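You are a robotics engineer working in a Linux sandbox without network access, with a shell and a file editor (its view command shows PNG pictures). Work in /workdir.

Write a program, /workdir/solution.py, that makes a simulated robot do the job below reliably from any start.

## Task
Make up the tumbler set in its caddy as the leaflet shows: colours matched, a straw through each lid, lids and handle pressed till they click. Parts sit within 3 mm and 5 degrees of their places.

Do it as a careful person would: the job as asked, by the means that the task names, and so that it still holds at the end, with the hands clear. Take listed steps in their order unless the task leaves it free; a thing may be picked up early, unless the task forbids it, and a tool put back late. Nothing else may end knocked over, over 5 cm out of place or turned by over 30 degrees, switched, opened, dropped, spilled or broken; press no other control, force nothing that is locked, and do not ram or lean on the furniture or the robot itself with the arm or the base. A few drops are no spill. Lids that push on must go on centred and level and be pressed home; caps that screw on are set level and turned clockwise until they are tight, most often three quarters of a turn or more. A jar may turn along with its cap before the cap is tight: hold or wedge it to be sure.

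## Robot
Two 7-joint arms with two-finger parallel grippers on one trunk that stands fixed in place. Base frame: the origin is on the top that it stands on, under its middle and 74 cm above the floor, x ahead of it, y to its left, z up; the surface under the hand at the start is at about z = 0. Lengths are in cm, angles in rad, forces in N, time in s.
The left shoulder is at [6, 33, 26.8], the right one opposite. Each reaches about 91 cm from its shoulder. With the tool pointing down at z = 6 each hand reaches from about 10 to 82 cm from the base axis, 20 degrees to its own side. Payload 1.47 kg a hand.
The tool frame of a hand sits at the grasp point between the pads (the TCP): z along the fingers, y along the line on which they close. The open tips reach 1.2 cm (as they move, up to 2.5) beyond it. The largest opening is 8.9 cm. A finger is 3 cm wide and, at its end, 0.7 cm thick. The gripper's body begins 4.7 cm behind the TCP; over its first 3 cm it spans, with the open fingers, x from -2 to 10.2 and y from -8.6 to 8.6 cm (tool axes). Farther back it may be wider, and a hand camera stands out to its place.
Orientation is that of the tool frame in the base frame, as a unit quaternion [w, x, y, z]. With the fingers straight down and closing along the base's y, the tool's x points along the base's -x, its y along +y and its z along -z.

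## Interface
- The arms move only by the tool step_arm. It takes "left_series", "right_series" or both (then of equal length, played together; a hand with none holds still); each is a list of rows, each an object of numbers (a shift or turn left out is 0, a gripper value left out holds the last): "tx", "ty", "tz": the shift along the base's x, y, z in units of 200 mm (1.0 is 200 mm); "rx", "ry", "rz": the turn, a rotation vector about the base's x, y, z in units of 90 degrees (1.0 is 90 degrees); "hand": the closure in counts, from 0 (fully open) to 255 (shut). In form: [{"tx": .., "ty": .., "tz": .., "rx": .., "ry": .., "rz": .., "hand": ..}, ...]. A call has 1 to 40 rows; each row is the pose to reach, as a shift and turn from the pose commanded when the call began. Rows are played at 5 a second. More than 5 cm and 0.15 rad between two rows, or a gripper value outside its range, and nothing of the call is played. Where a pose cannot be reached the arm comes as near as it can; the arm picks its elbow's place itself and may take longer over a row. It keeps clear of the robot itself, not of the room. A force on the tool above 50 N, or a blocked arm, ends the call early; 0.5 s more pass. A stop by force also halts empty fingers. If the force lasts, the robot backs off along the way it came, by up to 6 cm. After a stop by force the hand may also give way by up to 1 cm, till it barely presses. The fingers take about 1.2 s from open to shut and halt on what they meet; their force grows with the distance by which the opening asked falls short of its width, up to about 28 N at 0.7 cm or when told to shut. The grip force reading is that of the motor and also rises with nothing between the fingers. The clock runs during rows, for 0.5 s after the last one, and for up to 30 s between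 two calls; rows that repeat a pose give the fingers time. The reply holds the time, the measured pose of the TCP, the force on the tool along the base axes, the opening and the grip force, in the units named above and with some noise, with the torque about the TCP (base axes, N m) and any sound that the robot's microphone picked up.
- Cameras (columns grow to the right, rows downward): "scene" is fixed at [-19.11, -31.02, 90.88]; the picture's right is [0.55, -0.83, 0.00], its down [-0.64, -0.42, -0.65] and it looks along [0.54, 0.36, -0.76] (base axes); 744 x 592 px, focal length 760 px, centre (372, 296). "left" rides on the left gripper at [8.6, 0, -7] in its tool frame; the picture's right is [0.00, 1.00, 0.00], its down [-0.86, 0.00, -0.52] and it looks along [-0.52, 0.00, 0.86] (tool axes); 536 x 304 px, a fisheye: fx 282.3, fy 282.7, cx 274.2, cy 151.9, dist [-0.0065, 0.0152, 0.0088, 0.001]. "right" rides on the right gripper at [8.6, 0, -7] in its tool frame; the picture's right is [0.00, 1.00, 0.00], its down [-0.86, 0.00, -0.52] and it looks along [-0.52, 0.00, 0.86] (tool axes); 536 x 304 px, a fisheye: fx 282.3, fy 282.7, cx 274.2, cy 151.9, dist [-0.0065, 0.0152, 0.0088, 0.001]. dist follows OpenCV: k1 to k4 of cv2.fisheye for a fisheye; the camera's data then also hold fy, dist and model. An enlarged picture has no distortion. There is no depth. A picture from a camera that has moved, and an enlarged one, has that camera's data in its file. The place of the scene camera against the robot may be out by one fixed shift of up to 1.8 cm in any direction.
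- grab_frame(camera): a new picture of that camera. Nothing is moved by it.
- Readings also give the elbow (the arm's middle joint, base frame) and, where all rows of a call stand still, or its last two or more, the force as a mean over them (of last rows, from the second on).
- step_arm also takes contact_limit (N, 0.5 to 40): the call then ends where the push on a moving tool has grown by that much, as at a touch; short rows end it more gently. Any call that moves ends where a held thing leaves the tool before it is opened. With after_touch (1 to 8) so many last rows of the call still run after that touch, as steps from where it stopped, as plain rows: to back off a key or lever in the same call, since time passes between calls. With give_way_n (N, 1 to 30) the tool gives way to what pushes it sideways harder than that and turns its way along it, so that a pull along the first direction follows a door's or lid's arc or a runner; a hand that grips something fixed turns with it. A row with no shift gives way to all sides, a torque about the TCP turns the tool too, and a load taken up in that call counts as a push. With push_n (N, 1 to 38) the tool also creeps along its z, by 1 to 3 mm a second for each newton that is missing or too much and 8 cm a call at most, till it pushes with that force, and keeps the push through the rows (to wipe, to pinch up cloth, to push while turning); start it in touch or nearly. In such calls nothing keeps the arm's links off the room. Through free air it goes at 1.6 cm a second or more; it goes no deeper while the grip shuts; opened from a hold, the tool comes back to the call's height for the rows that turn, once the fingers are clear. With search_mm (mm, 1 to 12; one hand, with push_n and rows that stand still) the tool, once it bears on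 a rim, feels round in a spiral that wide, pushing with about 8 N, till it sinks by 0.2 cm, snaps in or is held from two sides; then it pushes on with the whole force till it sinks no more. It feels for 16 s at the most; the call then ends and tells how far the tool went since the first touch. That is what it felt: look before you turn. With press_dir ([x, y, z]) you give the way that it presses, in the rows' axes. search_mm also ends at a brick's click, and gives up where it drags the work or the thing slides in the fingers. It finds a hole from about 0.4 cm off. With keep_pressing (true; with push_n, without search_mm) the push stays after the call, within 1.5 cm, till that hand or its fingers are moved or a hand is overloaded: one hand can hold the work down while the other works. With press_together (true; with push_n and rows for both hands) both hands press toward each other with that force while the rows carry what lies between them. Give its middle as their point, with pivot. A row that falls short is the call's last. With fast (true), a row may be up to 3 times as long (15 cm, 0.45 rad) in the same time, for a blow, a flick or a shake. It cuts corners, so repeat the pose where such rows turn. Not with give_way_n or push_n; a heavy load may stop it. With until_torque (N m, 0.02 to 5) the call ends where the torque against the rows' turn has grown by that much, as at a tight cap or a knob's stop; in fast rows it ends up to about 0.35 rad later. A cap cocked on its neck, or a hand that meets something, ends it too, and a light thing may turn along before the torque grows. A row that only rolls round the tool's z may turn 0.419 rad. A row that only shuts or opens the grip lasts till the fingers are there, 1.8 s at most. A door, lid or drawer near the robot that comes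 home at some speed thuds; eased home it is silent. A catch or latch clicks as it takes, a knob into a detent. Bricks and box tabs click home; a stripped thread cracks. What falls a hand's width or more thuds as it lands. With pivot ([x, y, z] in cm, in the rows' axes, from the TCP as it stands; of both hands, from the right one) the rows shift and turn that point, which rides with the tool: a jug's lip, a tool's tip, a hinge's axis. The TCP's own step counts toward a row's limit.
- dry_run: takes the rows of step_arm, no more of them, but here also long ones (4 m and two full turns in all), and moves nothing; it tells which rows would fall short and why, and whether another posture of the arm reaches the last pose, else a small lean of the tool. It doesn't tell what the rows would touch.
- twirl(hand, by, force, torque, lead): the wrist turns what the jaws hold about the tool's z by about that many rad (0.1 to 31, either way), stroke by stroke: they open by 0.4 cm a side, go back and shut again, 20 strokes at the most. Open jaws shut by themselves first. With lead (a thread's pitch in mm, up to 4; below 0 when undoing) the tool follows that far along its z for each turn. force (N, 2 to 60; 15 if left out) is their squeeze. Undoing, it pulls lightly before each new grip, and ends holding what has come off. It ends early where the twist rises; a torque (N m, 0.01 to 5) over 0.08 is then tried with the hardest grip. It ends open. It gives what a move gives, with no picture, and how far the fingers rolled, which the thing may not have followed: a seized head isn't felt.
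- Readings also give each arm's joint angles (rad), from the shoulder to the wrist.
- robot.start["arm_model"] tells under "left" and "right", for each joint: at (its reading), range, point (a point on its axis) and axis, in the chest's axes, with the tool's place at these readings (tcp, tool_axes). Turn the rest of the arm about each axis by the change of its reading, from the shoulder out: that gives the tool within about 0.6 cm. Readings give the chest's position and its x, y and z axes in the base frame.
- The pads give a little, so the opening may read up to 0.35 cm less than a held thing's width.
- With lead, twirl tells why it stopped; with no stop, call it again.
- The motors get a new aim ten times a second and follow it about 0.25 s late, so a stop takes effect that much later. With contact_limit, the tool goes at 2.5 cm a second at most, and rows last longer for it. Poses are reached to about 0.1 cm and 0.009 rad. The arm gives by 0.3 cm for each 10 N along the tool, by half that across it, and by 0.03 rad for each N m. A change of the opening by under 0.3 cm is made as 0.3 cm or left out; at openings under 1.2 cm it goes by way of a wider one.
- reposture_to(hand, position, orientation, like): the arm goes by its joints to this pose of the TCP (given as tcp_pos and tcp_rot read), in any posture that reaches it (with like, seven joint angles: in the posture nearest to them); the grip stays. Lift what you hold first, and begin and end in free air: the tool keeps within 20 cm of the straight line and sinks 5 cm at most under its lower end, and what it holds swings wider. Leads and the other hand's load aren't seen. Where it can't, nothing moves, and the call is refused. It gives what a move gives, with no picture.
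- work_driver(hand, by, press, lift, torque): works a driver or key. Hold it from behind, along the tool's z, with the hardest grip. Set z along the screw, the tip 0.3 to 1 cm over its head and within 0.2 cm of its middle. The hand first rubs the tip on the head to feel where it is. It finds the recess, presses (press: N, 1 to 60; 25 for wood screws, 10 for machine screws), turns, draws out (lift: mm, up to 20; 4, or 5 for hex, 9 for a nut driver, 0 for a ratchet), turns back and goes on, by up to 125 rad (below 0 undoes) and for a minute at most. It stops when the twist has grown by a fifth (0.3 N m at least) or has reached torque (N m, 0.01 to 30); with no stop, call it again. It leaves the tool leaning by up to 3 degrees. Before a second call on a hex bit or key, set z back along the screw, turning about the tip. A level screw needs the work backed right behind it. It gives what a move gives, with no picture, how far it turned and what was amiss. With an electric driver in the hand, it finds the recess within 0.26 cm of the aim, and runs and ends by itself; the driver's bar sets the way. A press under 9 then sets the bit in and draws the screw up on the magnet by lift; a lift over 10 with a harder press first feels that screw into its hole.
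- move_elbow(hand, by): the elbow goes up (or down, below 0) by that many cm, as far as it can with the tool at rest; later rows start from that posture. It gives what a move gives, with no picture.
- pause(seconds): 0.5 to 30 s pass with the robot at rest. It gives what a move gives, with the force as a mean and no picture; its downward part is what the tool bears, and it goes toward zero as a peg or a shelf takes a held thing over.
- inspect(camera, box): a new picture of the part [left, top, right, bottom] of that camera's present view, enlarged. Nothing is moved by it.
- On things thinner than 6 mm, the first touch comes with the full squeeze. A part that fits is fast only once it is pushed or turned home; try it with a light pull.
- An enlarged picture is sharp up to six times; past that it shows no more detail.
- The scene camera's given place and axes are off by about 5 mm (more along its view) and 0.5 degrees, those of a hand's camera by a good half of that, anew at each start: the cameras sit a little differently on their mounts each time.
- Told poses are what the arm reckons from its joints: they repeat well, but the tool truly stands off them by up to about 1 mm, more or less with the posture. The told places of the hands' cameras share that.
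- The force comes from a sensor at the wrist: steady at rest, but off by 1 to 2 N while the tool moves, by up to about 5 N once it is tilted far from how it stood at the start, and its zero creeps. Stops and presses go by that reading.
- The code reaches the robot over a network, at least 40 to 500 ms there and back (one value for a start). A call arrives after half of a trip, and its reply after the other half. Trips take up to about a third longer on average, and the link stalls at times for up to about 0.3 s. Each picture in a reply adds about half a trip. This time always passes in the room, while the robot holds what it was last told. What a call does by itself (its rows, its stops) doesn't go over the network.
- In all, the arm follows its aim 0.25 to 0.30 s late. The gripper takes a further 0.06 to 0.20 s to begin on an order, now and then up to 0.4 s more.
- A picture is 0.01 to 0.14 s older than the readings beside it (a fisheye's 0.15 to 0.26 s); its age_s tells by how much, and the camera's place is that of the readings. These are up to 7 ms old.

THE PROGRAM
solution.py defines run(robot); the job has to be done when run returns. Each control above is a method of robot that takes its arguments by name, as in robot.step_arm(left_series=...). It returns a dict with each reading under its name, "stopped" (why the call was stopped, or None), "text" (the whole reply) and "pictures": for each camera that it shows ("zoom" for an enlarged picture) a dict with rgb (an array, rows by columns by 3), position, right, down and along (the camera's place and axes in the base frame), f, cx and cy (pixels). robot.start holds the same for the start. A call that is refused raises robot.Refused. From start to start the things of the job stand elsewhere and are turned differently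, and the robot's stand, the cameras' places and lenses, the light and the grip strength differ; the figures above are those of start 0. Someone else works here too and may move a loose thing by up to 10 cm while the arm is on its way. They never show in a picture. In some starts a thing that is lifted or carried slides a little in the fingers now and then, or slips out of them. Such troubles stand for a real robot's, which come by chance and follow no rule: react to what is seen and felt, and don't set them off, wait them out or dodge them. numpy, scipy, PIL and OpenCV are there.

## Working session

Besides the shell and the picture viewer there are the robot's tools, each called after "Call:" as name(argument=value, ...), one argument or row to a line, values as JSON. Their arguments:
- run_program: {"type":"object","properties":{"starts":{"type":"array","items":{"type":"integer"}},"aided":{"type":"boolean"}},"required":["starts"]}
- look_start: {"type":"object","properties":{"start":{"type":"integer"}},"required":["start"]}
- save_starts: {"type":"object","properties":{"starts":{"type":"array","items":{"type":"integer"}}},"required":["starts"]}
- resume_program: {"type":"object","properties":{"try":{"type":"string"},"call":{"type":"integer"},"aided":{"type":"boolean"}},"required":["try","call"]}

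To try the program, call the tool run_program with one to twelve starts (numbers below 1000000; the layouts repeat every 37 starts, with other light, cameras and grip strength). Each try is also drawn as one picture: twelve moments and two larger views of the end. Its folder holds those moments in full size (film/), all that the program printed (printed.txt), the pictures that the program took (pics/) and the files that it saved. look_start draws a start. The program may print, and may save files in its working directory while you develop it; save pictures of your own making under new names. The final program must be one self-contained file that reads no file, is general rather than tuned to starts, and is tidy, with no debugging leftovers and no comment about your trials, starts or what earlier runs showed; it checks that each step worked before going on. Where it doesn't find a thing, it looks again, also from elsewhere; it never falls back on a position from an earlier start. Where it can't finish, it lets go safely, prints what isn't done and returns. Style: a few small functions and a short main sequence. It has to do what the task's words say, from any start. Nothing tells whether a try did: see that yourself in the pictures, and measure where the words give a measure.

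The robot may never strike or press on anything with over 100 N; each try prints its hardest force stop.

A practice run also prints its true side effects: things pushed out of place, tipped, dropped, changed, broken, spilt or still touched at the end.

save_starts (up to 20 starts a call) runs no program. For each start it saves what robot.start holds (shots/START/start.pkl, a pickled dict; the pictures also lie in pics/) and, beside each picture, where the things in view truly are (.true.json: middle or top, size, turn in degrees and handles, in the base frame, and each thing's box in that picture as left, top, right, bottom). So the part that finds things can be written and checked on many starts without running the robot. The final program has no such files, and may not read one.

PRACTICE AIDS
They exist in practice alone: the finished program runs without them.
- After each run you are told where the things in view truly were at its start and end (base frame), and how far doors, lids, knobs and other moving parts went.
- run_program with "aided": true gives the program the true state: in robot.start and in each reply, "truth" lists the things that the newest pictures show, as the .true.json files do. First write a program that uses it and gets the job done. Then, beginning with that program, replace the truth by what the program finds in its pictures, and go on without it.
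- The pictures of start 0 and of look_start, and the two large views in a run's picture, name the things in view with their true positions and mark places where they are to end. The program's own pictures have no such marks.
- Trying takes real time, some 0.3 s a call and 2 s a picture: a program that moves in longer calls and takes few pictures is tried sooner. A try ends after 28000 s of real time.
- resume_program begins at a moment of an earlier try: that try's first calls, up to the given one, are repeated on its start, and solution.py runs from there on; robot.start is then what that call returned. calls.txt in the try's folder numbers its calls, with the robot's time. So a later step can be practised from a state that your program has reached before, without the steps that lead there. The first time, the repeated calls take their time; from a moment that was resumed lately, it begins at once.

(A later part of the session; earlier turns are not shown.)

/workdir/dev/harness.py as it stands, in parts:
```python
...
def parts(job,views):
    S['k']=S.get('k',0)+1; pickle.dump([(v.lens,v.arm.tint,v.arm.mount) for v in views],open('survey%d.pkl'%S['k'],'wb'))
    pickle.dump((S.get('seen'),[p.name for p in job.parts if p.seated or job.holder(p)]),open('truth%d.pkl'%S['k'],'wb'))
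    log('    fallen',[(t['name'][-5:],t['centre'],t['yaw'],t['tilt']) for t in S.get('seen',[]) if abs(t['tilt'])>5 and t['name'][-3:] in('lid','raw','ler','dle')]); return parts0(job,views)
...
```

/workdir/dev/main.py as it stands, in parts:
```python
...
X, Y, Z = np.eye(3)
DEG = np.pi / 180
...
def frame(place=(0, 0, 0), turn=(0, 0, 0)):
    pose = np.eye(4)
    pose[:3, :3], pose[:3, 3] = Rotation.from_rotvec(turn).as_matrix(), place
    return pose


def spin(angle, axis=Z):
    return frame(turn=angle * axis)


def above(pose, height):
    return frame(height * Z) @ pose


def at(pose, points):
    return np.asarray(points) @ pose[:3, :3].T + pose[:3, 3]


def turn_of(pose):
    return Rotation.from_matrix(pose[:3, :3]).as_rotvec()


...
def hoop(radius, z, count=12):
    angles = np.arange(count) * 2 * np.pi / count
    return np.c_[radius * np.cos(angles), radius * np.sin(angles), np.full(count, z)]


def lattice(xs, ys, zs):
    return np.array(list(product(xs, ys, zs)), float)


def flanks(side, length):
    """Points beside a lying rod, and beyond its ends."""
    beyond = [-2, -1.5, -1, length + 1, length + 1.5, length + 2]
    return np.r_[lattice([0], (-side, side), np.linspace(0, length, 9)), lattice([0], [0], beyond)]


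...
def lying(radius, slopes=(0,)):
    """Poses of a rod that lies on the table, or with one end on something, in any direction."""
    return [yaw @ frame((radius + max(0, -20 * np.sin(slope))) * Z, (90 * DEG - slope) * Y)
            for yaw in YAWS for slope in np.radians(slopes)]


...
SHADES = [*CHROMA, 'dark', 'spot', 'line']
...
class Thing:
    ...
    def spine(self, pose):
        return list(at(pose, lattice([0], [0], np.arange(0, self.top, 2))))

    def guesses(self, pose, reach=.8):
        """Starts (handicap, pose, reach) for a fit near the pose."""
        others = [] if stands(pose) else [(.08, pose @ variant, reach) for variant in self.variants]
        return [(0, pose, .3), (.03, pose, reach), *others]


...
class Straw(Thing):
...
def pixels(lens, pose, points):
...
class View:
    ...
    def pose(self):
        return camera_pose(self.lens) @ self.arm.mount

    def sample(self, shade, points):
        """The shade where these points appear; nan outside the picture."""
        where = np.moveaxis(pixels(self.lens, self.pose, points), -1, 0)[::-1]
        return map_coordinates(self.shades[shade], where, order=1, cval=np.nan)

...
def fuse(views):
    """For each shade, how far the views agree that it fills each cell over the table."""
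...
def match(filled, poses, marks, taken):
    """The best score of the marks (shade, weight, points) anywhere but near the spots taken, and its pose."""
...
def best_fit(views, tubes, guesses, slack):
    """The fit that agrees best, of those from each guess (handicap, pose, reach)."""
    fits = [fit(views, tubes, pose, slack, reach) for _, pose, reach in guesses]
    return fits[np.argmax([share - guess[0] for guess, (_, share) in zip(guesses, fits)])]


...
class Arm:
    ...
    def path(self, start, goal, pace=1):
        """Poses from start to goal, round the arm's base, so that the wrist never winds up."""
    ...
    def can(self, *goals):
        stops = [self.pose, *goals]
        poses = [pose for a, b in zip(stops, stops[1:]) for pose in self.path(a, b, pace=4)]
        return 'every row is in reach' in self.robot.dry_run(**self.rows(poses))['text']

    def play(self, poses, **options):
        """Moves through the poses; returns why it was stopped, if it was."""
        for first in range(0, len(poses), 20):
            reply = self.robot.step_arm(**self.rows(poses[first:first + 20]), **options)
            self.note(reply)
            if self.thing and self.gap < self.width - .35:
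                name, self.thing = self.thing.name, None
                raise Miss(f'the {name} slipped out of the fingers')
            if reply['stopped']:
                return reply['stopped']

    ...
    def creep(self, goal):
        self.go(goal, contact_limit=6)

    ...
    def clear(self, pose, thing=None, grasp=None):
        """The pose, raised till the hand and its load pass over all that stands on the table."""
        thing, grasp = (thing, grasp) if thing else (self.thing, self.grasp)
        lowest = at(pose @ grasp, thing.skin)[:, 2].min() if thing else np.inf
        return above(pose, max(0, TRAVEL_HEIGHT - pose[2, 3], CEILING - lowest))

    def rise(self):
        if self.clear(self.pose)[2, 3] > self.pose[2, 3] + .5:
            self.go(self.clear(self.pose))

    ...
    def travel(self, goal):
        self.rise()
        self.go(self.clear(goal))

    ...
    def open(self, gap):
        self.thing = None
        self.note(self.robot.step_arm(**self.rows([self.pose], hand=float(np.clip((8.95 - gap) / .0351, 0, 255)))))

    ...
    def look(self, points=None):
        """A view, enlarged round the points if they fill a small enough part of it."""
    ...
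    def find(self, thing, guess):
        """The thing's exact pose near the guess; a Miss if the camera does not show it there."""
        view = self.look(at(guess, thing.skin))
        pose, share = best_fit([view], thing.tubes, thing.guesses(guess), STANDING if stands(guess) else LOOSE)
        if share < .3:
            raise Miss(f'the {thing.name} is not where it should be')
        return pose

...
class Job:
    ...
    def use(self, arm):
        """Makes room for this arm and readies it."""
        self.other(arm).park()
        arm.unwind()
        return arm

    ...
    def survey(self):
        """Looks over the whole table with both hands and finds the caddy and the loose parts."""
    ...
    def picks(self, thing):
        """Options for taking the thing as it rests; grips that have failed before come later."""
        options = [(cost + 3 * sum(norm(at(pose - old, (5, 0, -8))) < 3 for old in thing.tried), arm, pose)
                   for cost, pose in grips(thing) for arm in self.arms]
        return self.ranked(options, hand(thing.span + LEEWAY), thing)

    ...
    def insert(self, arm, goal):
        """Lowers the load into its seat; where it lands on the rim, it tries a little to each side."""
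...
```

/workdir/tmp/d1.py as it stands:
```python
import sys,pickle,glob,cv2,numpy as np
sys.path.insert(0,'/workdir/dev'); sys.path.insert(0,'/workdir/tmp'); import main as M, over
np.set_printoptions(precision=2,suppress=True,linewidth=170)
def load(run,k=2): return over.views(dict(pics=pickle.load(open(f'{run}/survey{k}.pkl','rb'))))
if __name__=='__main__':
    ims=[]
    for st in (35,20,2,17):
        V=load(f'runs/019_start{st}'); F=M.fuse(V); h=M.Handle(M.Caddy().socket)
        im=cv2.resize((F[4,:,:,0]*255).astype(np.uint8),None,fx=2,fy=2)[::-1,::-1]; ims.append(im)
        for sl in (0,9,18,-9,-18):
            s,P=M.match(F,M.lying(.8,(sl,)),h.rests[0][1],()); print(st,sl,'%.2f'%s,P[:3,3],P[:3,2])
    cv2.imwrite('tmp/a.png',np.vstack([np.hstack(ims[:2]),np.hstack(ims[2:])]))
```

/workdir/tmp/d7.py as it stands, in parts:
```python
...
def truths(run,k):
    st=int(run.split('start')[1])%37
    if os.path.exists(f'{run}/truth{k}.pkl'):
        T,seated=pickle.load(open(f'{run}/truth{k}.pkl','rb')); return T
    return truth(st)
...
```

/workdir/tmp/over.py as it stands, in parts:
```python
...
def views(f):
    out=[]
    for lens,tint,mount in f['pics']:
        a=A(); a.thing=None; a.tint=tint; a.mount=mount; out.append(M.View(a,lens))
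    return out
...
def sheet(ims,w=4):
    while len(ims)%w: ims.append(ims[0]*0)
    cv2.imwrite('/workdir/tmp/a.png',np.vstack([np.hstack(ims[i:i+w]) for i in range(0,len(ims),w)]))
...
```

```bash
cd /workdir && cat > tmp/d8.py <<'EOF'
import pickle,numpy as np
R=pickle.load(open('tmp/d7.pkl','rb'))
for run,k,o in R:
    n,tr,fa=o['line']
    if min([s for s,_ in tr]+[1])<.75 or max([s for s,_ in fa]+[0])>.5:
        print(run[5:],k,n,' | '.join(' '.join('%.2f'%s for s,_ in o[d][1])+' F '+' '.join('%.2f'%s for s,_ in o[d][2][:2]) for d in('old','line','both')))
EOF
python tmp/d8.py
```

```text
024_start31 1 3 0.77 0.74 0.69 F 0.44 0.42 | 0.84 0.81 0.76 F 0.59 0.54 | 0.86 0.82 0.78 F 0.47 0.47
024_start30 1 3 0.80 0.73 0.68 F 0.42 0.41 | 0.88 0.82 0.69 F 0.56 0.52 | 0.80 0.80 0.79 F 0.51 0.44
024_start29 1 3 0.74 0.70 0.67 F 0.50 0.43 | 0.79 0.78 0.73 F 0.53 0.53 | 0.81 0.76 0.71 F 0.54 0.49
024_start27 1 3 0.84 0.82 0.81 F 0.47 0.43 | 0.92 0.89 0.88 F 0.56 0.56 | 0.93 0.92 0.90 F 0.51 0.46
024_start25 1 3 0.80 0.77 0.75 F 0.68 0.47 | 0.90 0.89 0.78 F 0.76 0.60 | 0.92 0.85 0.79 F 0.72 0.57
024_start24 1 3 0.84 0.83 0.60 F 0.63 0.44 | 0.77 0.76 0.76 F 0.52 0.51 | 0.86 0.85 0.67 F 0.61 0.45
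023_start33 1 3 0.84 0.80 0.80 F 0.43 0.41 | 0.88 0.81 0.80 F 0.53 0.53 | 0.90 0.89 0.85 F 0.46 0.40
023_start31 1 3 0.77 0.72 0.72 F 0.44 0.42 | 0.82 0.79 0.76 F 0.57 0.55 | 0.86 0.80 0.77 F 0.49 0.47
023_start30 1 3 0.79 0.76 0.68 F 0.43 0.42 | 0.87 0.78 0.75 F 0.56 0.53 | 0.82 0.80 0.80 F 0.50 0.42
023_start29 1 3 0.76 0.76 0.70 F 0.49 0.43 | 0.82 0.81 0.75 F 0.52 0.51 | 0.83 0.78 0.78 F 0.52 0.51
023_start27 1 3 0.86 0.81 0.78 F 0.47 0.45 | 0.94 0.87 0.86 F 0.56 0.55 | 0.93 0.89 0.88 F 0.51 0.46
023_start25 1 3 0.82 0.75 0.72 F 0.68 0.45 | 0.90 0.89 0.81 F 0.75 0.51 | 0.94 0.82 0.80 F 0.70 0.53
023_start24 1 3 0.84 0.84 0.62 F 0.63 0.44 | 0.81 0.80 0.76 F 0.53 0.51 | 0.88 0.86 0.67 F 0.60 0.47
023_start22 1 3 0.86 0.85 0.84 F 0.42 0.41 | 0.87 0.83 0.75 F 0.56 0.54 | 0.94 0.92 0.84 F 0.47 0.45
020_start9 1 3 0.74 0.64 0.63 F 0.44 0.44 | 0.75 0.74 0.73 F 0.51 0.50 | 0.77 0.69 0.66 F 0.47 0.47
020_start35 1 3 0.83 0.80 0.79 F 0.50 0.41 | 0.83 0.82 0.78 F 0.56 0.53 | 0.88 0.88 0.85 F 0.49 0.47
020_start21 1 3 0.84 0.82 0.81 F 0.68 0.44 | 0.77 0.77 0.75 F 0.72 0.66 | 0.89 0.86 0.85 F 0.75 0.46
020_start20 1 3 0.78 0.62 0.54 F 0.42 0.37 | 0.84 0.78 0.71 F 0.58 0.54 | 0.88 0.71 0.59 F 0.49 0.39
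020_start2 1 3 0.86 0.81 0.79 F 0.56 0.45 | 0.81 0.78 0.74 F 0.52 0.51 | 0.89 0.83 0.81 F 0.59 0.47
020_start19 1 3 0.86 0.85 0.83 F 0.64 0.58 | 0.84 0.81 0.80 F 0.54 0.53 | 0.90 0.88 0.86 F 0.56 0.53
020_start18 1 3 0.85 0.83 0.82 F 0.72 0.42 | 0.85 0.76 0.74 F 0.56 0.53 | 0.90 0.89 0.85 F 0.53 0.50
020_start15 1 3 0.85 0.82 0.79 F 0.51 0.44 | 0.89 0.88 0.83 F 0.58 0.57 | 0.94 0.92 0.86 F 0.51 0.46
020_start14 1 3 0.75 0.72 0.67 F 0.43 0.41 | 0.82 0.80 0.76 F 0.58 0.56 | 0.83 0.80 0.75 F 0.40 0.39
020_start13 1 3 0.75 0.72 0.66 F 0.42 0.42 | 0.88 0.79 0.76 F 0.55 0.53 | 0.85 0.78 0.72 F 0.48 0.43
020_start12 1 3 0.81 0.77 0.75 F 0.54 0.42 | 0.85 0.82 0.78 F 0.53 0.51 | 0.87 0.86 0.79 F 0.55 0.50
020_start10 1 3 0.84 0.83 0.79 F 0.64 0.41 | 0.79 0.77 0.72 F 0.54 0.53 | 0.90 0.89 0.82 F 0.58 0.51
019_start8 2 3 0.84 0.83 0.82 F 0.59 0.44 | 0.81 0.79 0.74 F 0.64 0.56 | 0.90 0.88 0.84 F 0.67 0.48
019_start6 2 3 0.84 0.84 0.81 F 0.43 0.43 | 0.90 0.84 0.80 F 0.52 0.51 | 0.94 0.90 0.86 F 0.52 0.48
019_start35 2 3 0.85 0.80 0.79 F 0.49 0.40 | 0.85 0.80 0.73 F 0.55 0.52 | 0.87 0.86 0.86 F 0.50 0.49
019_start34 2 3 0.81 0.79 0.79 F 0.54 0.43 | 0.80 0.77 0.72 F 0.54 0.52 | 0.87 0.85 0.84 F 0.56 0.50
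019_start28 2 3 0.81 0.74 0.74 F 0.45 0.43 | 0.84 0.80 0.74 F 0.55 0.54 | 0.90 0.81 0.77 F 0.45 0.43
019_start26 2 3 0.86 0.86 0.85 F 0.44 0.43 | 0.89 0.86 0.86 F 0.53 0.53 | 0.95 0.93 0.93 F 0.47 0.46
019_start23 2 3 0.80 0.78 0.76 F 0.43 0.41 | 0.80 0.79 0.77 F 0.52 0.48 | 0.84 0.84 0.82 F 0.50 0.48
019_start20 2 3 0.78 0.76 0.59 F 0.43 0.41 | 0.84 0.78 0.71 F 0.58 0.53 | 0.88 0.81 0.64 F 0.48 0.40
019_start2 2 3 0.86 0.82 0.75 F 0.56 0.45 | 0.79 0.79 0.70 F 0.53 0.51 | 0.86 0.82 0.80 F 0.59 0.47
019_start17 2 3 0.66 0.66 0.66 F 0.42 0.38 | 0.85 0.81 0.75 F 0.56 0.53 | 0.76 0.75 0.70 F 0.43 0.42
019_start11 2 3 0.84 0.83 0.78 F 0.52 0.42 | 0.83 0.78 0.75 F 0.56 0.52 | 0.89 0.86 0.85 F 0.57 0.50
019_start10 2 3 0.84 0.83 0.79 F 0.64 0.41 | 0.81 0.78 0.74 F 0.53 0.52 | 0.90 0.88 0.83 F 0.59 0.49
024_start24 2 1 0.64 F 0.62 0.49 | 0.71 F 0.51 0.50 | 0.68 F 0.60 0.46
024_start25 2 0  F 0.70 0.69 |  F 0.70 0.61 |  F 0.74 0.72
024_start27 2 1  F 0.61 0.60 | 0.51 F 0.56 0.56 |  F 0.54 0.51
024_start29 2 0  F 0.46 0.43 |  F 0.52 0.52 |  F 0.49 0.47
024_start30 2 1 0.59 F 0.42 0.42 | 0.85 F 0.55 0.53 | 0.66 F 0.50 0.45
024_start31 2 0  F 0.44 0.42 |  F 0.58 0.55 |  F 0.47 0.46
```

```bash
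cd /workdir && for f in runs/0{16,18,19,20,24}*/log.txt; do grep -A7 -E 'pick .* straw' $f | grep -E 'fit#' | sed -E 's/.*q([0-9.]+) .*/\1/' | tr '\n' ' '; done | tr ' ' '\n' | sort -n | head -24 | tr '\n' ' '; echo; cat > tmp/d9.py <<'EOF'
from d7 import *
ax=lattice([0],[0],np.arange(.5,17.5))
side=lambda s: lattice([0],(-s,s),np.linspace(0,17.5,9))
DES={'a':[('line',1,ax),('line',-1,flanks(1.5,17.5)),('wood',-1,side(3)),('dark',-.7,ax)],
     'b':[('line',1,ax),('line',-.6,flanks(1.5,17.5)),('wood',-1,side(3)),('spot',-1,ax)]}
def one(a):
    run,k=a; V=load(run,k); F=M.fuse(V); T=[t for t in truths(run,k) if t['name']=='steel straw' and t['tilt']>60]
    if run=='runs/020_start21' and k==2: T=[dict(centre=[42.8,9.3,1.2])]
    S=M.Straw('p',None); txt='%s %d n%d'%(run[5:],k,len(T))
    for name,marks in DES.items():
        taken=[]; txt+='\n     '+name
        for _ in range(len(T)+2):
            s,P=M.match(F,M.lying(.4,(0,6)),marks,taken)
            if P is None: break
            taken+=S.spine(P); mid=M.at(P,8.75*Z); ok=any(M.norm(mid[:2]-t['centre'][:2])<3 for t in T)
            near=sorted(V,key=lambda v:M.norm(v.pose[:3,3]-mid)); Q,q=M.best_fit(near[:5],S.tubes,S.guesses(P,1),M.FREE)
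            txt+=' %s%.2f/%.2f(%.0f,%.0f)'%('T' if ok else 'f',s,q,*mid[:2])
    return txt
if __name__=='__main__':
    L=[(r,2) for r in sorted(glob.glob('runs/024*'))]+[('runs/020_start21',2)]+[(r,1) for r in sorted(glob.glob('runs/020*'))]
    print('\n'.join(Pool(2).map(one,L)))
EOF
time python tmp/d9.py
```

```text
0.05 0.16 0.16 0.17 0.18 0.18 0.19 0.21 0.23 0.26 0.33 0.36 0.48 0.52 0.54 0.57 0.58 0.59 0.61 0.61 0.62 0.65 0.65 0.66 
024_start24 2 n2
     a f0.68/0.19(58,49) T0.62/0.19(25,-16) f0.57/0.15(57,44) f0.56/0.07(51,-5)
     b T0.79/0.19(25,-16) f0.75/0.18(51,6) f0.75/0.15(58,49) f0.74/0.13(52,-3)
024_start25 2 n3
     a T0.70/0.20(46,6) T0.69/0.24(32,-25) f0.61/0.10(58,51) f0.57/0.16(58,45) f0.54/0.21(58,38)
     b T0.83/0.20(46,5) T0.77/0.24(32,-25) f0.75/0.17(12,-9) f0.71/0.33(52,4) f0.71/0.35(14,-14)
024_start27 2 n2
     a T0.72/0.22(26,-10) f0.60/0.14(54,1) f0.57/0.29(54,6) f0.55/0.31(54,12)
     b T0.84/0.22(26,-10) f0.74/0.35(30,-23) f0.70/0.14(54,1) f0.68/0.29(54,6)
024_start29 2 n3
     a T0.75/0.22(21,-3) f0.66/0.08(58,51) T0.62/0.21(17,-3) f0.61/0.23(51,-12) f0.53/0.17(58,44)
     b T0.83/0.22(21,-3) T0.72/0.21(17,-3) f0.71/0.08(58,51) f0.69/0.23(51,-12) f0.67/0.27(38,-1)
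024_start30 2 n2
     a f0.58/0.15(57,46) f0.57/0.18(54,-1) f0.55/0.32(53,12) f0.55/0.14(57,51)
     b f0.75/0.32(53,12) f0.73/0.26(13,-13) f0.73/0.18(54,-1) f0.73/0.33(18,-15)
024_start31 2 n3
     a f0.64/0.16(53,-4) f0.59/0.12(54,2) f0.55/0.13(58,54) f0.54/0.22(54,-8) f0.52/0.16(53,16)
     b f0.73/0.43(46,3) f0.73/0.29(54,-5) f0.72/0.19(45,-3) f0.69/0.12(54,1) f0.62/0.16(53,16)
020_start21 2 n1
     a f0.65/0.27(53,6) f0.57/0.25(53,-4) f0.48/0.11(58,54)
     b f0.80/0.17(36,3) f0.79/0.27(53,6) f0.75/0.30(31,3)
020_start10 1 n0
     a f0.64/0.24(54,-10) f0.58/0.20(54,-5)
     b f0.80/0.30(8,-11) f0.78/0.31(13,-11)
020_start12 1 n0
     a f0.59/0.16(52,9) f0.58/0.12(52,2)
     b f0.71/0.11(52,-5) f0.69/0.27(31,4)
020_start13 1 n0
     a f0.64/0.09(53,-4) f0.61/0.10(58,51)
     b f0.85/0.19(15,-3) f0.78/0.16(14,-10)
020_start14 1 n0
     a f0.56/0.08(51,-4) f0.51/0.23(50,6)
     b f0.68/0.13(19,5) f0.68/0.16(20,6)
020_start15 1 n0
     a f0.57/0.09(58,51) f0.51/0.19(51,18)
     b f0.82/0.20(37,5) f0.77/0.20(32,1)
020_start18 1 n0
     a f0.66/0.20(53,-7) f0.62/0.12(58,51)
     b f0.83/0.34(32,-27) f0.78/0.20(53,-7)
020_start19 1 n0
     a f0.64/0.14(51,-22) f0.62/0.13(57,52)
     b f0.75/0.16(51,-21) f0.70/0.22(50,-11)
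020_start2 1 n0
     a f0.62/0.13(58,53) f0.62/0.20(52,-24)
     b f0.72/0.20(52,-24) f0.70/0.19(52,-11)
020_start20 1 n0
     a f0.70/0.14(52,-4) f0.62/0.10(53,3)
     b f0.82/0.43(43,-11) f0.77/0.15(52,-3)
020_start21 1 n0
     a f0.67/0.14(53,-3) f0.66/0.25(53,6)
     b f0.77/0.32(35,3) f0.77/0.14(53,-3)
020_start35 1 n0
     a f0.63/0.14(58,44) f0.61/0.07(58,51)
     b f0.71/0.29(40,-14) f0.68/0.14(58,44)
020_start9 1 n0
     a f0.62/0.12(58,53) f0.59/0.15(58,44)
     b f0.74/0.40(37,-30) f0.70/0.19(38,-24)
real	1m35.488s
user	2m45.481s
sys	0m9.462s
```

```bash
cd /workdir && tail -2 runs/024_start25/calls.txt | cut -c1-150; tail -1 runs/024_start29/calls.txt | cut -c1-100; tail -1 runs/024_start24/calls.txt | cut -c1-100; cat > solution.py <<'EOF'
import sys,pickle
sys.path.insert(0,'/workdir/dev')
import harness as H, main as M, numpy as np
from main import *
def prog(robot):
    r=robot.pause(seconds=.5); r['pictures']={s:robot.grab_frame(camera=s)['pictures'][s] for s in('left','right')}; robot.start=r
    job=Job(robot); job.survey(); out=[]
    for t in [t for t in H.S['seen'] if t['name']=='steel straw' and t['tilt']>60]:
        p=job.straws[0]; best=None
        for yaw in (0,90):
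            P=frame(t['centre'],(t['yaw']+yaw)*DEG*Z)@spin(90*DEG,Y)@frame(-8.75*Z)
            v=sum(np.nan_to_num(abs(np.diff(w.sample('dark',at(P,lattice([0],(-1,-.5,0,.5,1),range(1,17)))).reshape(5,-1),axis=0))).mean() for w in H.S['views'])
            print(yaw,v)
            if best is None or v>best[0]: best=v,P
        p.pose=best[1]
        for cost,arm,pose in job.picks(p):
            if job.use(arm).can(arm.clear(pose),pose): break
        arm.open(2.6); arm.travel(above(pose,9))
        for h in (9,2):
            try: arm.creep(above(pose,h))
            except Miss as m: print(m); break
            v=arm.look(at(p.pose,p.skin)); out.append(((v.lens,arm.tint,arm.mount),p.pose))
        arm.rise()
    pickle.dump(out,open('close.pkl','wb'))
M.run=prog
run=H.run
EOF
sed -i "s/    S\['k'\]=S.get('k',0)+1; pickle/    S['views']=views; S['k']=S.get('k',0)+1; pickle/" dev/harness.py
```

```text
124 265.6 s step_arm
125 265.8 s grab_frame
131 313.5 s grab_frame
120 247.3 s grab_frame
```

Call:
resume_program(
  try="024_start25",
  call=125,
  aided=true,
)

```text
start 25: the program ran to its end; ended at 472 s after 89 calls; force stops 0; side effects: none; picture: runs/025_start25/film.png
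truly, at the start (base frame, cm): tumbler caddy middle [32.4, 3.7, 2.0], turned 175.0 degrees; straw tumbler middle [29.3, 30.9, 6.3], turned 7.0 degrees; steel straw middle [45.4, -12.5, 9.4], turned -91.0 degrees; straw tumbler middle [26.2, 20.9, 6.3], turned -126.0 degrees; steel straw middle [45.2, -17.5, 9.4], turned -91.0 degrees; straw tumbler middle [40.3, 19.2, 6.3], turned -100.0 degrees; steel straw middle [45.1, -22.5, 9.4], turned -91.0 degrees; straw lid middle [32.3, -36.9, 1.1], turned -71.0 degrees; straw lid middle [15.8, 21.8, 1.1], turned 122.0 degrees; straw lid middle [15.9, 8.3, 1.1], turned -128.0 degrees; caddy handle middle [13.2, -12.0, 0.8], turned -159.0 degrees; straw block middle [45.2, -20.0, 2.3], turned -91.0 degrees; tumbler leaflet middle [61.8, -5.5, 13.3], turned -94.0 degrees; tumbler box middle [60.9, 32.3, 9.5], turned -90.0 degrees
truly, at the end (base frame, cm): tumbler caddy middle [32.4, 3.7, 2.0], turned 175.0 degrees; straw tumbler middle [29.3, 30.9, 6.3], turned 7.0 degrees; steel straw middle [24.5, 15.3, 1.5], turned 53.0 degrees; straw tumbler middle [26.2, 20.9, 6.3], turned -126.0 degrees; steel straw middle [45.9, 5.8, 0.4], turned 178.0 degrees; straw tumbler middle [40.3, 19.2, 6.3], turned -100.0 degrees; steel straw middle [31.8, -25.2, 0.4], turned -70.0 degrees; straw lid middle [32.3, -36.9, 1.1], turned -71.0 degrees; straw lid middle [15.8, 21.8, 1.1], turned 122.0 degrees; straw lid middle [15.9, 8.3, 1.1], turned -128.0 degrees; caddy handle middle [13.2, -12.0, 0.8], turned -159.0 degrees; straw block middle [45.2, -20.1, 2.3], turned -92.0 degrees; tumbler leaflet middle [61.8, -5.5, 13.3], turned -94.0 degrees
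left_el
0 0.3665533
90 1.2686778
0 0.23220916
90 0.83362275
0 0.08772986
90 1.0590659
real 159 s
```

Call:
resume_program(
  try="024_start24",
  call=120,
  aided=true,
)

```text
start 24: the program ran to its end; ended at 412 s after 76 calls; force stops 0; side effects: none; picture: runs/026_start24/film.png
truly, at the start (base frame, cm): tumbler caddy middle [28.7, 2.2, 2.0], turned 117.0 degrees; straw tumbler middle [46.1, 30.0, 6.3], turned 92.0 degrees; steel straw middle [37.0, -17.2, 9.4], turned -91.0 degrees; straw tumbler middle [46.6, 18.8, 6.3], turned -101.0 degrees; steel straw middle [36.9, -22.2, 9.4], turned -91.0 degrees; straw tumbler middle [42.7, 44.5, 6.3], turned 88.0 degrees; steel straw middle [36.9, -27.2, 9.4], turned -91.0 degrees; straw lid middle [18.1, -17.0, 1.1], turned 88.0 degrees; straw lid middle [37.1, 33.7, 1.1], turned -76.0 degrees; straw lid middle [18.9, 22.2, 1.1], turned -132.0 degrees; caddy handle middle [25.2, -34.0, 0.8], turned -33.0 degrees; straw block middle [36.9, -24.7, 2.3], turned -91.0 degrees; tumbler leaflet middle [61.6, 8.2, 13.3], turned -89.0 degrees
truly, at the end (base frame, cm): tumbler caddy middle [28.7, 2.2, 2.0], turned 117.0 degrees; straw tumbler middle [46.1, 30.0, 6.3], turned 92.0 degrees; steel straw middle [35.8, 4.7, 1.0], turned -157.0 degrees; straw tumbler middle [46.6, 18.8, 6.3], turned -101.0 degrees; steel straw middle [25.4, -17.0, 0.4], turned 30.0 degrees; straw tumbler middle [42.7, 44.5, 6.3], turned 88.0 degrees; steel straw middle [36.8, -27.2, 9.4], turned -91.0 degrees; straw lid middle [18.1, -17.0, 1.1], turned 88.0 degrees; straw lid middle [37.1, 33.7, 1.1], turned -76.0 degrees; straw lid middle [18.9, 22.2, 1.1], turned -132.0 degrees; caddy handle middle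 [25.2, -34.0, 0.8], turned -33.0 degrees; straw block middle [36.8, -24.7, 2.3], turned -91.0 degrees
left_e
0 0.30827126
90 1.6661593
0 0.30183917
90 0.8853941
real 113 s
```

```bash
cd /workdir && cat > tmp/d10.py <<'EOF'
from d1 import *
C=sum([pickle.load(open(f'runs/{r}/close.pkl','rb')) for r in('025_start25','026_start24')],[])
S=M.Straw('p',None)
if __name__=='__main__':
    ims=[]
    for pic,P in C:
        v=over.views(dict(pics=[pic]))[0]; Q,q=M.best_fit([v],S.tubes,S.guesses(P),M.LOOSE); print(v.lens['rgb'].shape,'%.2f'%q,(M.inv(P)@Q)[:3,3],M.turn_of(M.inv(P)@Q)/M.DEG)
        im=v.lens['rgb'][...,::-1].copy()
        for u in M.pixels(v.lens,v.pose,M.at(Q,M.lattice([0],(-.4,.4),(0,6,12,17.5)))): cv2.circle(im,(int(u[0]),int(u[1])),1,(0,0,255),-1)
        h,w=im.shape[:2]; im=im[:,(w-h)//2:(w+h)//2] if w>h else im
        ims.append(cv2.resize(im,(380,380),interpolation=cv2.INTER_CUBIC))
    over.sheet(ims,4)
EOF
python tmp/d10.py
```

```text
(536, 536, 3) 0.35 [-0.1   0.05  0.07] [ 0.13 -0.28  0.  ]
(536, 536, 3) 0.53 [0.02 0.01 0.14] [-0.02  0.1   0.  ]
(536, 536, 3) 0.60 [-0.07  0.3   0.06] [ 0.06 -0.04  0.  ]
(304, 536, 3) 0.42 [-0.01 -0.02 -0.04] [-0.6   0.03  0.  ]
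(536, 536, 3) 0.49 [-0.07 -0.19  0.02] [ 0.64  0.06 -0.  ]
(304, 536, 3) 0.43 [-0.02 -0.11 -0.04] [0.02 0.05 0.  ]
(536, 536, 3) 0.57 [ 0.03 -0.1   0.08] [-0.29  0.    0.  ]
(304, 536, 3) 0.44 [-0.01  0.21  0.06] [ 0.01 -0.01  0.  ]
(536, 536, 3) 0.52 [ 0.   -0.17 -0.01] [-0.3  -0.05 -0.  ]
(304, 536, 3) 0.48 [-0.01  0.06 -0.01] [ 0.38 -0.04  0.  ]
```

View /workdir/tmp/a.png

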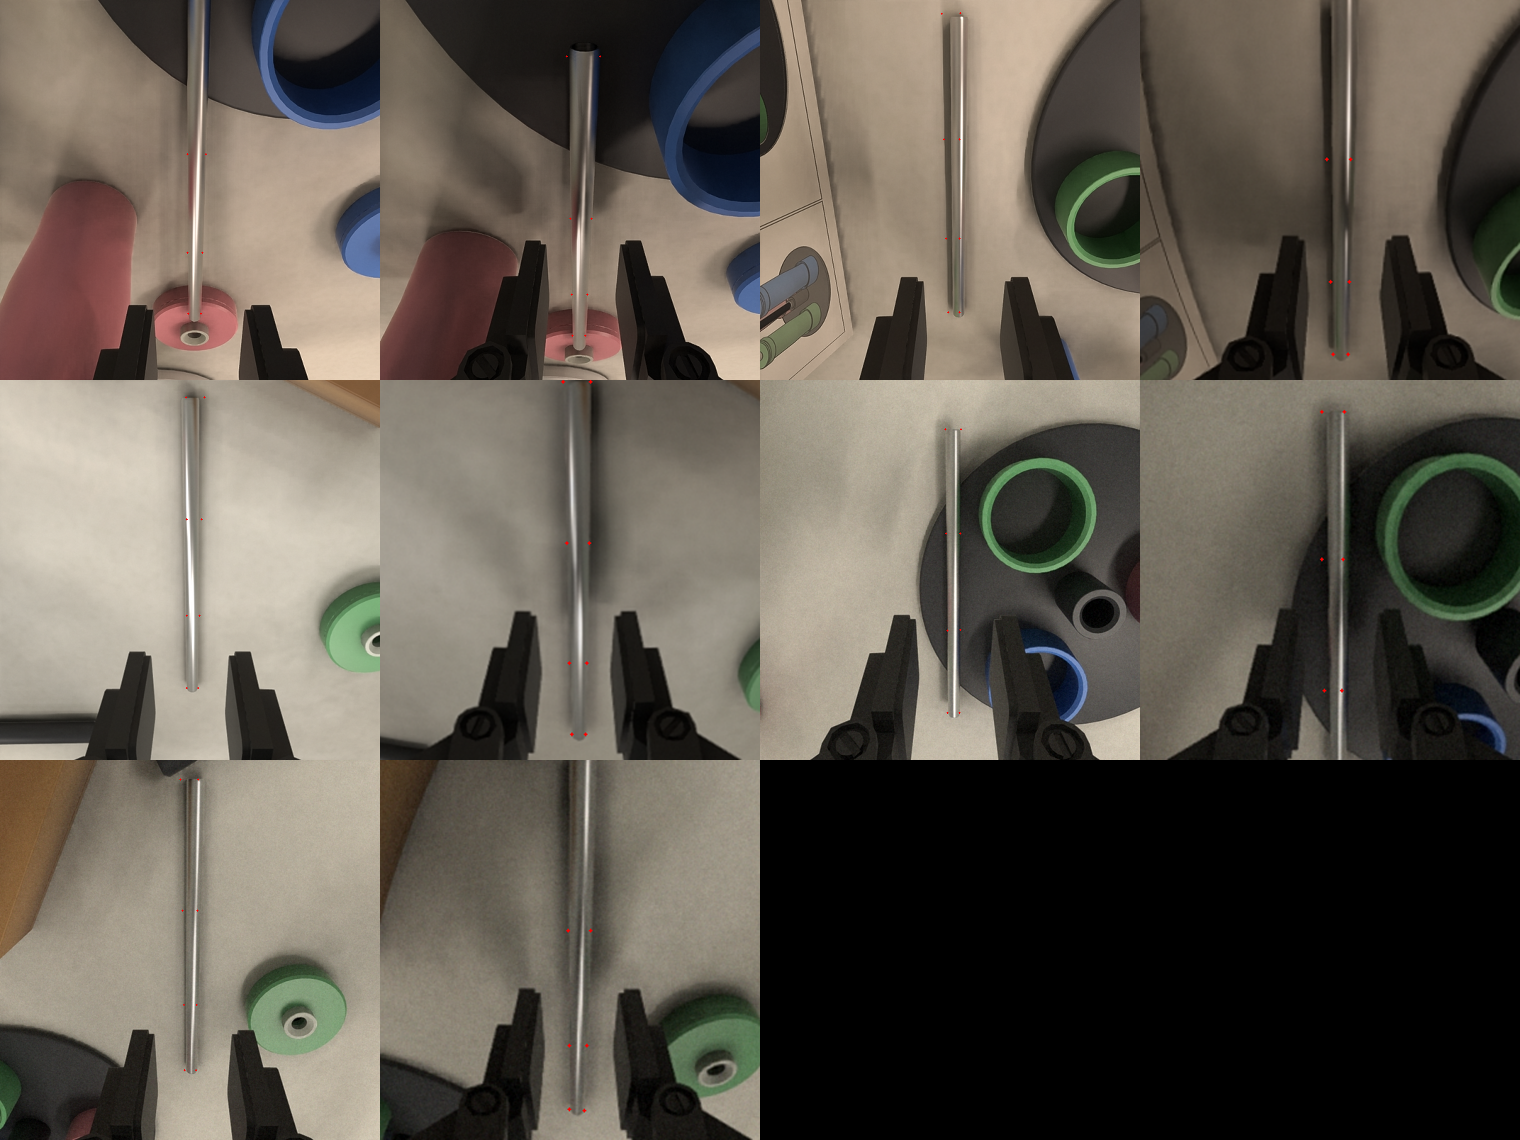

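```bash
cd /workdir && cat > tmp/d11.py <<'EOF'
from d7 import *
FE=[('spot',[17.5*Z]),('line',lattice([0],[0],range(13,18))),('line',lattice([0],[0],range(8,13))),('wood',hoop(1.5,3.5)),('line',hoop(1.5,11)),('line',hoop(1.5,17.5)),('spot',[12*Z]),('spot',hoop(1.5,17.5)),('wood',hoop(2.5,3.5)),('line',hoop(1,17.5))]
def one(a):
    run,k=a; V=load(run,k); F=M.fuse(V); T=[t for t in truths(run,k) if t['name']=='steel straw' and t['tilt']<10]
    out=[]
    for name in ('old','line','both'):
        taken=[]
        for _ in range(6):
            s,P=M.match(F,[frame(.6*Z)],DES[name],taken)
            if P is None: break
            taken.append(P[:3,3]); d=min([M.norm(P[:2,3]-t['centre'][:2]) for t in T]+[9])
            f=[]
            for sh,p in FE:
                c=np.rint((M.at(P,p)-M.CORNER)/M.CELL).astype(int); c[:,2]=c[:,2].clip(0,17); f.append(F[M.SHADES.index(sh),c[:,0],c[:,1],c[:,2]].mean())
            if d<.8 or d>2.5: out.append((run,k,d<.8,f,P[:2,3]))
    return out
if __name__=='__main__':
    L=[(r,k) for r,k,_ in pickle.load(open('tmp/d7.pkl','rb'))]
    pickle.dump(sum(Pool(2).map(one,L),[]),open('tmp/d11.pkl','wb'))
EOF
time python tmp/d11.py; cat > tmp/d12.py <<'EOF'
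import pickle,numpy as np
from scipy.optimize import minimize
np.set_printoptions(precision=2,suppress=True,linewidth=170)
R=pickle.load(open('tmp/d11.pkl','rb')); X=np.array([r[3] for r in R]); y=np.array([1 if r[2] else -1 for r in R])
print(X[y>0].mean(0),X[y>0].std(0),X[y<0].mean(0),X[y<0].std(0),sep='\n')
for use in (range(10),(0,1,3,5),(0,1,3,6,7),(0,1,2,3,5,6),(0,1,3,5,6),(1,3,5),(0,1,3,7)):
    use=list(use); A=X[:,use]
    w=minimize(lambda w:(np.maximum(0,.2-y*(A@w[:-1]-w[-1]))**2).sum()+.3*(w[:-1]**2).sum(),np.ones(len(use)+1)*.1).x
    s=A@w[:-1]; print(use,w,'\n    true',np.sort(s[y>0])[:6],'false',np.sort(s[y<0])[::-1][:8])
EOF
python tmp/d12.py
```

```text
[0.78 0.91 0.8  0.93 0.33 0.21 0.12 0.02 0.92 0.28]
[0.17 0.05 0.11 0.06 0.07 0.08 0.09 0.01 0.06 0.09]
[0.52 0.67 0.57 0.15 0.28 0.26 0.21 0.05 0.14 0.36]
[0.34 0.2  0.29 0.29 0.14 0.17 0.3  0.06 0.26 0.2 ]
[0, 1, 2, 3, 4, 5, 6, 7, 8, 9] [ 0.15  0.49  0.42  0.22  0.09  0.05 -0.25 -0.1   0.32 -0.04  1.11] 
    true [0.95 1.19 1.19 1.25 1.25 1.26] false [1.07 1.07 1.03 1.03 1.01 0.99 0.98 0.98]
[0, 1, 3, 5] [0.12 0.86 0.54 0.3  1.2 ] 
    true [0.99 1.29 1.29 1.29 1.31 1.33] false [1.37 1.37 1.18 1.14 1.14 1.13 1.12 1.12]
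[0, 1, 3, 6, 7] [ 0.13  0.86  0.47 -0.31 -0.04  1.02] 
    true [0.82 1.13 1.13 1.13 1.14 1.14] false [1.1  1.1  1.1  1.05 0.95 0.95 0.94 0.92]
[0, 1, 2, 3, 5, 6] [ 0.17  0.56  0.45  0.52  0.08 -0.27  1.18] 
    true [1.03 1.26 1.26 1.32 1.32 1.32] false [1.14 1.14 1.12 1.08 1.07 1.07 1.04 1.04]
[0, 1, 3, 5, 6] [ 0.13  0.8   0.52  0.22 -0.28  1.08] 
    true [0.86 1.17 1.17 1.17 1.19 1.19] false [1.13 1.13 1.12 1.07 1.   1.   0.99 0.97]
[1, 3, 5] [0.9  0.55 0.3  1.15] 
    true [0.96 1.22 1.22 1.22 1.24 1.24] false [1.33 1.33 1.1  1.1  1.1  1.09 1.07 1.07]
[0, 1, 3, 7] [ 0.11  0.96  0.45 -0.07  1.13] 
    true [0.97 1.24 1.24 1.24 1.24 1.25] false [1.34 1.34 1.16 1.12 1.12 1.09 1.08 1.08]
real	2m15.684s
user	3m44.940s
sys	0m20.103s
```

```bash
cd /workdir && sed -i "s/^FE=.*/FE=[('line',lattice([0],[0],range(8,18))),('wood',hoop(1.5,3.5)),('dark',[17.5*Z]),('dark',lattice([0],[0],range(8,15))),('line',hoop(1.5,14)),('spot',[17.5*Z]),('spot',[12*Z]),('dark',hoop(1,12)),('line',[17.5*Z]),('dark',[3.5*Z])]/" tmp/d11.py && python tmp/d11.py && sed -i "s/^for use in .*/for use in (range(10),(0,1,3),(0,1,2,3),(0,1,3,4),(0,1,3,8),(0,1,5,6),(0,1,7),(0,1,9),(0,1,3,9)):/" tmp/d12.py && python tmp/d12.py
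```

```text
[0.85 0.93 0.7  0.17 0.29 0.78 0.12 0.06 0.93 0.14]
[0.06 0.06 0.2  0.1  0.07 0.17 0.09 0.05 0.05 0.14]
[0.62 0.15 0.5  0.32 0.26 0.52 0.21 0.18 0.76 0.31]
[0.22 0.29 0.29 0.31 0.16 0.34 0.3  0.17 0.15 0.35]
[0, 1, 2, 3, 4, 5, 6, 7, 8, 9] [ 0.69  0.46  0.02  0.03  0.18  0.08 -0.24 -0.13  0.27 -0.05  1.1 ] 
    true [0.99 1.21 1.21 1.21 1.24 1.24] false [1.1  1.1  1.02 1.01 1.   1.   0.97 0.96]
[0, 1, 3] [ 1.02  0.49 -0.23  1.03] 
    true [0.91 1.09 1.09 1.14 1.14 1.15] false [1.1  1.1  1.06 1.   1.   0.98 0.95 0.95]
[0, 1, 2, 3] [ 0.98  0.48  0.17 -0.26  1.08] 
    true [0.95 1.17 1.17 1.19 1.19 1.19] false [1.13 1.13 1.04 1.02 1.   0.99 0.99 0.99]
[0, 1, 3, 4] [ 0.91  0.55 -0.18  0.28  1.07] 
    true [0.93 1.13 1.13 1.19 1.19 1.19] false [1.12 1.12 1.04 1.03 1.03 1.   1.   0.98]
[0, 1, 3, 8] [ 0.77  0.45 -0.19  0.37  1.14] 
    true [1.03 1.24 1.25 1.25 1.26 1.26] false [1.25 1.25 1.05 1.03 1.02 1.02 1.02 1.02]
[0, 1, 5, 6] [ 0.87  0.5   0.17 -0.3   1.04] 
    true [0.87 1.12 1.12 1.17 1.17 1.19] false [1.03 0.99 0.99 0.98 0.94 0.94 0.93 0.92]
[0, 1, 7] [ 1.05  0.52 -0.08  1.12] 
    true [0.99 1.15 1.15 1.23 1.23 1.23] false [1.2  1.2  1.15 1.14 1.1  1.09 1.09 1.09]
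[0, 1, 9] [ 1.06  0.53 -0.03  1.13] 
    true [1.01 1.17 1.17 1.24 1.24 1.24] false [1.21 1.21 1.16 1.15 1.12 1.1  1.1  1.1 ]
[0, 1, 3, 9] [ 1.01  0.5  -0.23  0.02  1.03] 
    true [0.9  1.09 1.09 1.15 1.15 1.15] false [1.1  1.1  1.06 1.   1.   0.98 0.95 0.95]
```

```bash
cd /workdir && grep -H Trouble runs/0{16,17,18,19,20,21,22,23,24}*/log.txt | sed 's/runs.//; s/.log.txt:Trouble:*//' | awk '{k=$1; $1=""; a[k]=a[k] " |" $0} END{for(k in a) print k, substr(a[k],1,230)}' | sort | sed 's/ is not where it should be/ MOVED/g; s/ slipped out of the fingers/ SLIP/g; s/the //g'
```

```text
016_start1  | right hand did not get through: stopped in row 3 (right hand): force on tool changed by as much as was asked; commanded pose now lies on row's line, as far along as tool got
016_start2  | blue tumbler is out of reach | blue tumbler is out of reach | blue tumbler is out of reach | blue tumbler is out of reach
016_start4  | fingers missed pink lid
016_start5  | fingers missed green lid | handle did not go into its place
016_start6  | right hand did not get through: out of reach | right hand did not get through: out of reach | right hand did not get through: out of reach | right hand did not get through: out of reach
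018_start2  | blue ring MOVED | blue ring MOVED | blue ring MOVED | blue ring MOVED | blue ring MOVED
018_start6  | green ring MOVED | green ring MOVED | green ring MOVED | green ring MOVED | green ring MOVED
019_start10  | green tumbler SLIP | left hand did not get through: stopped in row 5 (left hand): force on tool changed by as much as was asked; commanded pose now lies on row's line, as far along 
019_start2  | right hand did not get through: stopped in row 3 (right hand): force on tool changed by as much as was asked; commanded pose now lies on row's line, as far along as tool got | handle cannot be passed
019_start20  | right hand did not get through: stopped in row 2 (right hand): force on tool changed by as much as was asked; commanded pose now lies on row's line, as far along as tool got
019_start28  | pink tumbler SLIP | left hand did not get through: stopped in row 3 (left hand): force on tool changed by as much as was asked; commanded pose now lies on row's line, as far along a
019_start35  | left hand did not get through: stopped in row 3 (left hand): force on tool changed by as much as was asked; commanded pose now lies on row's line, as far along as tool got | left hand did not get thr
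019_start6  | blue lid MOVED
020_start10  | blue tumbler SLIP
020_start13  | pink tumbler SLIP | left hand did not get through: stopped in row 4 (left hand): force on tool changed by as much as was asked; commanded pose now lies on row's line, as far along a
020_start20  | pink tumbler SLIP | pink tumbler MOVED | left hand did not get through: stopped in row 6 (left hand): force on tool changed by as much as was asked; commanded po
020_start21  | blue straw SLIP | blue straw MOVED | blue straw MOVED | blue straw MOVED | blue straw MOVED | blue st
020_start35  | left hand did not get through: out of reach | blue lid is out of reach | blue lid is out of reach | blue lid is out of reach | blue lid is out of reach | blue lid is out of reach | blue lid is out of
020_start9  | blue lid MOVED
023_start25  | blue lid MOVED
024_start24  | blue straw MOVEDgrep: runs/017*/log.txt: No such file or directory
grep: runs/021*/log.txt: No such file or directory
grep: runs/022*/log.txt: No such file or directory
```

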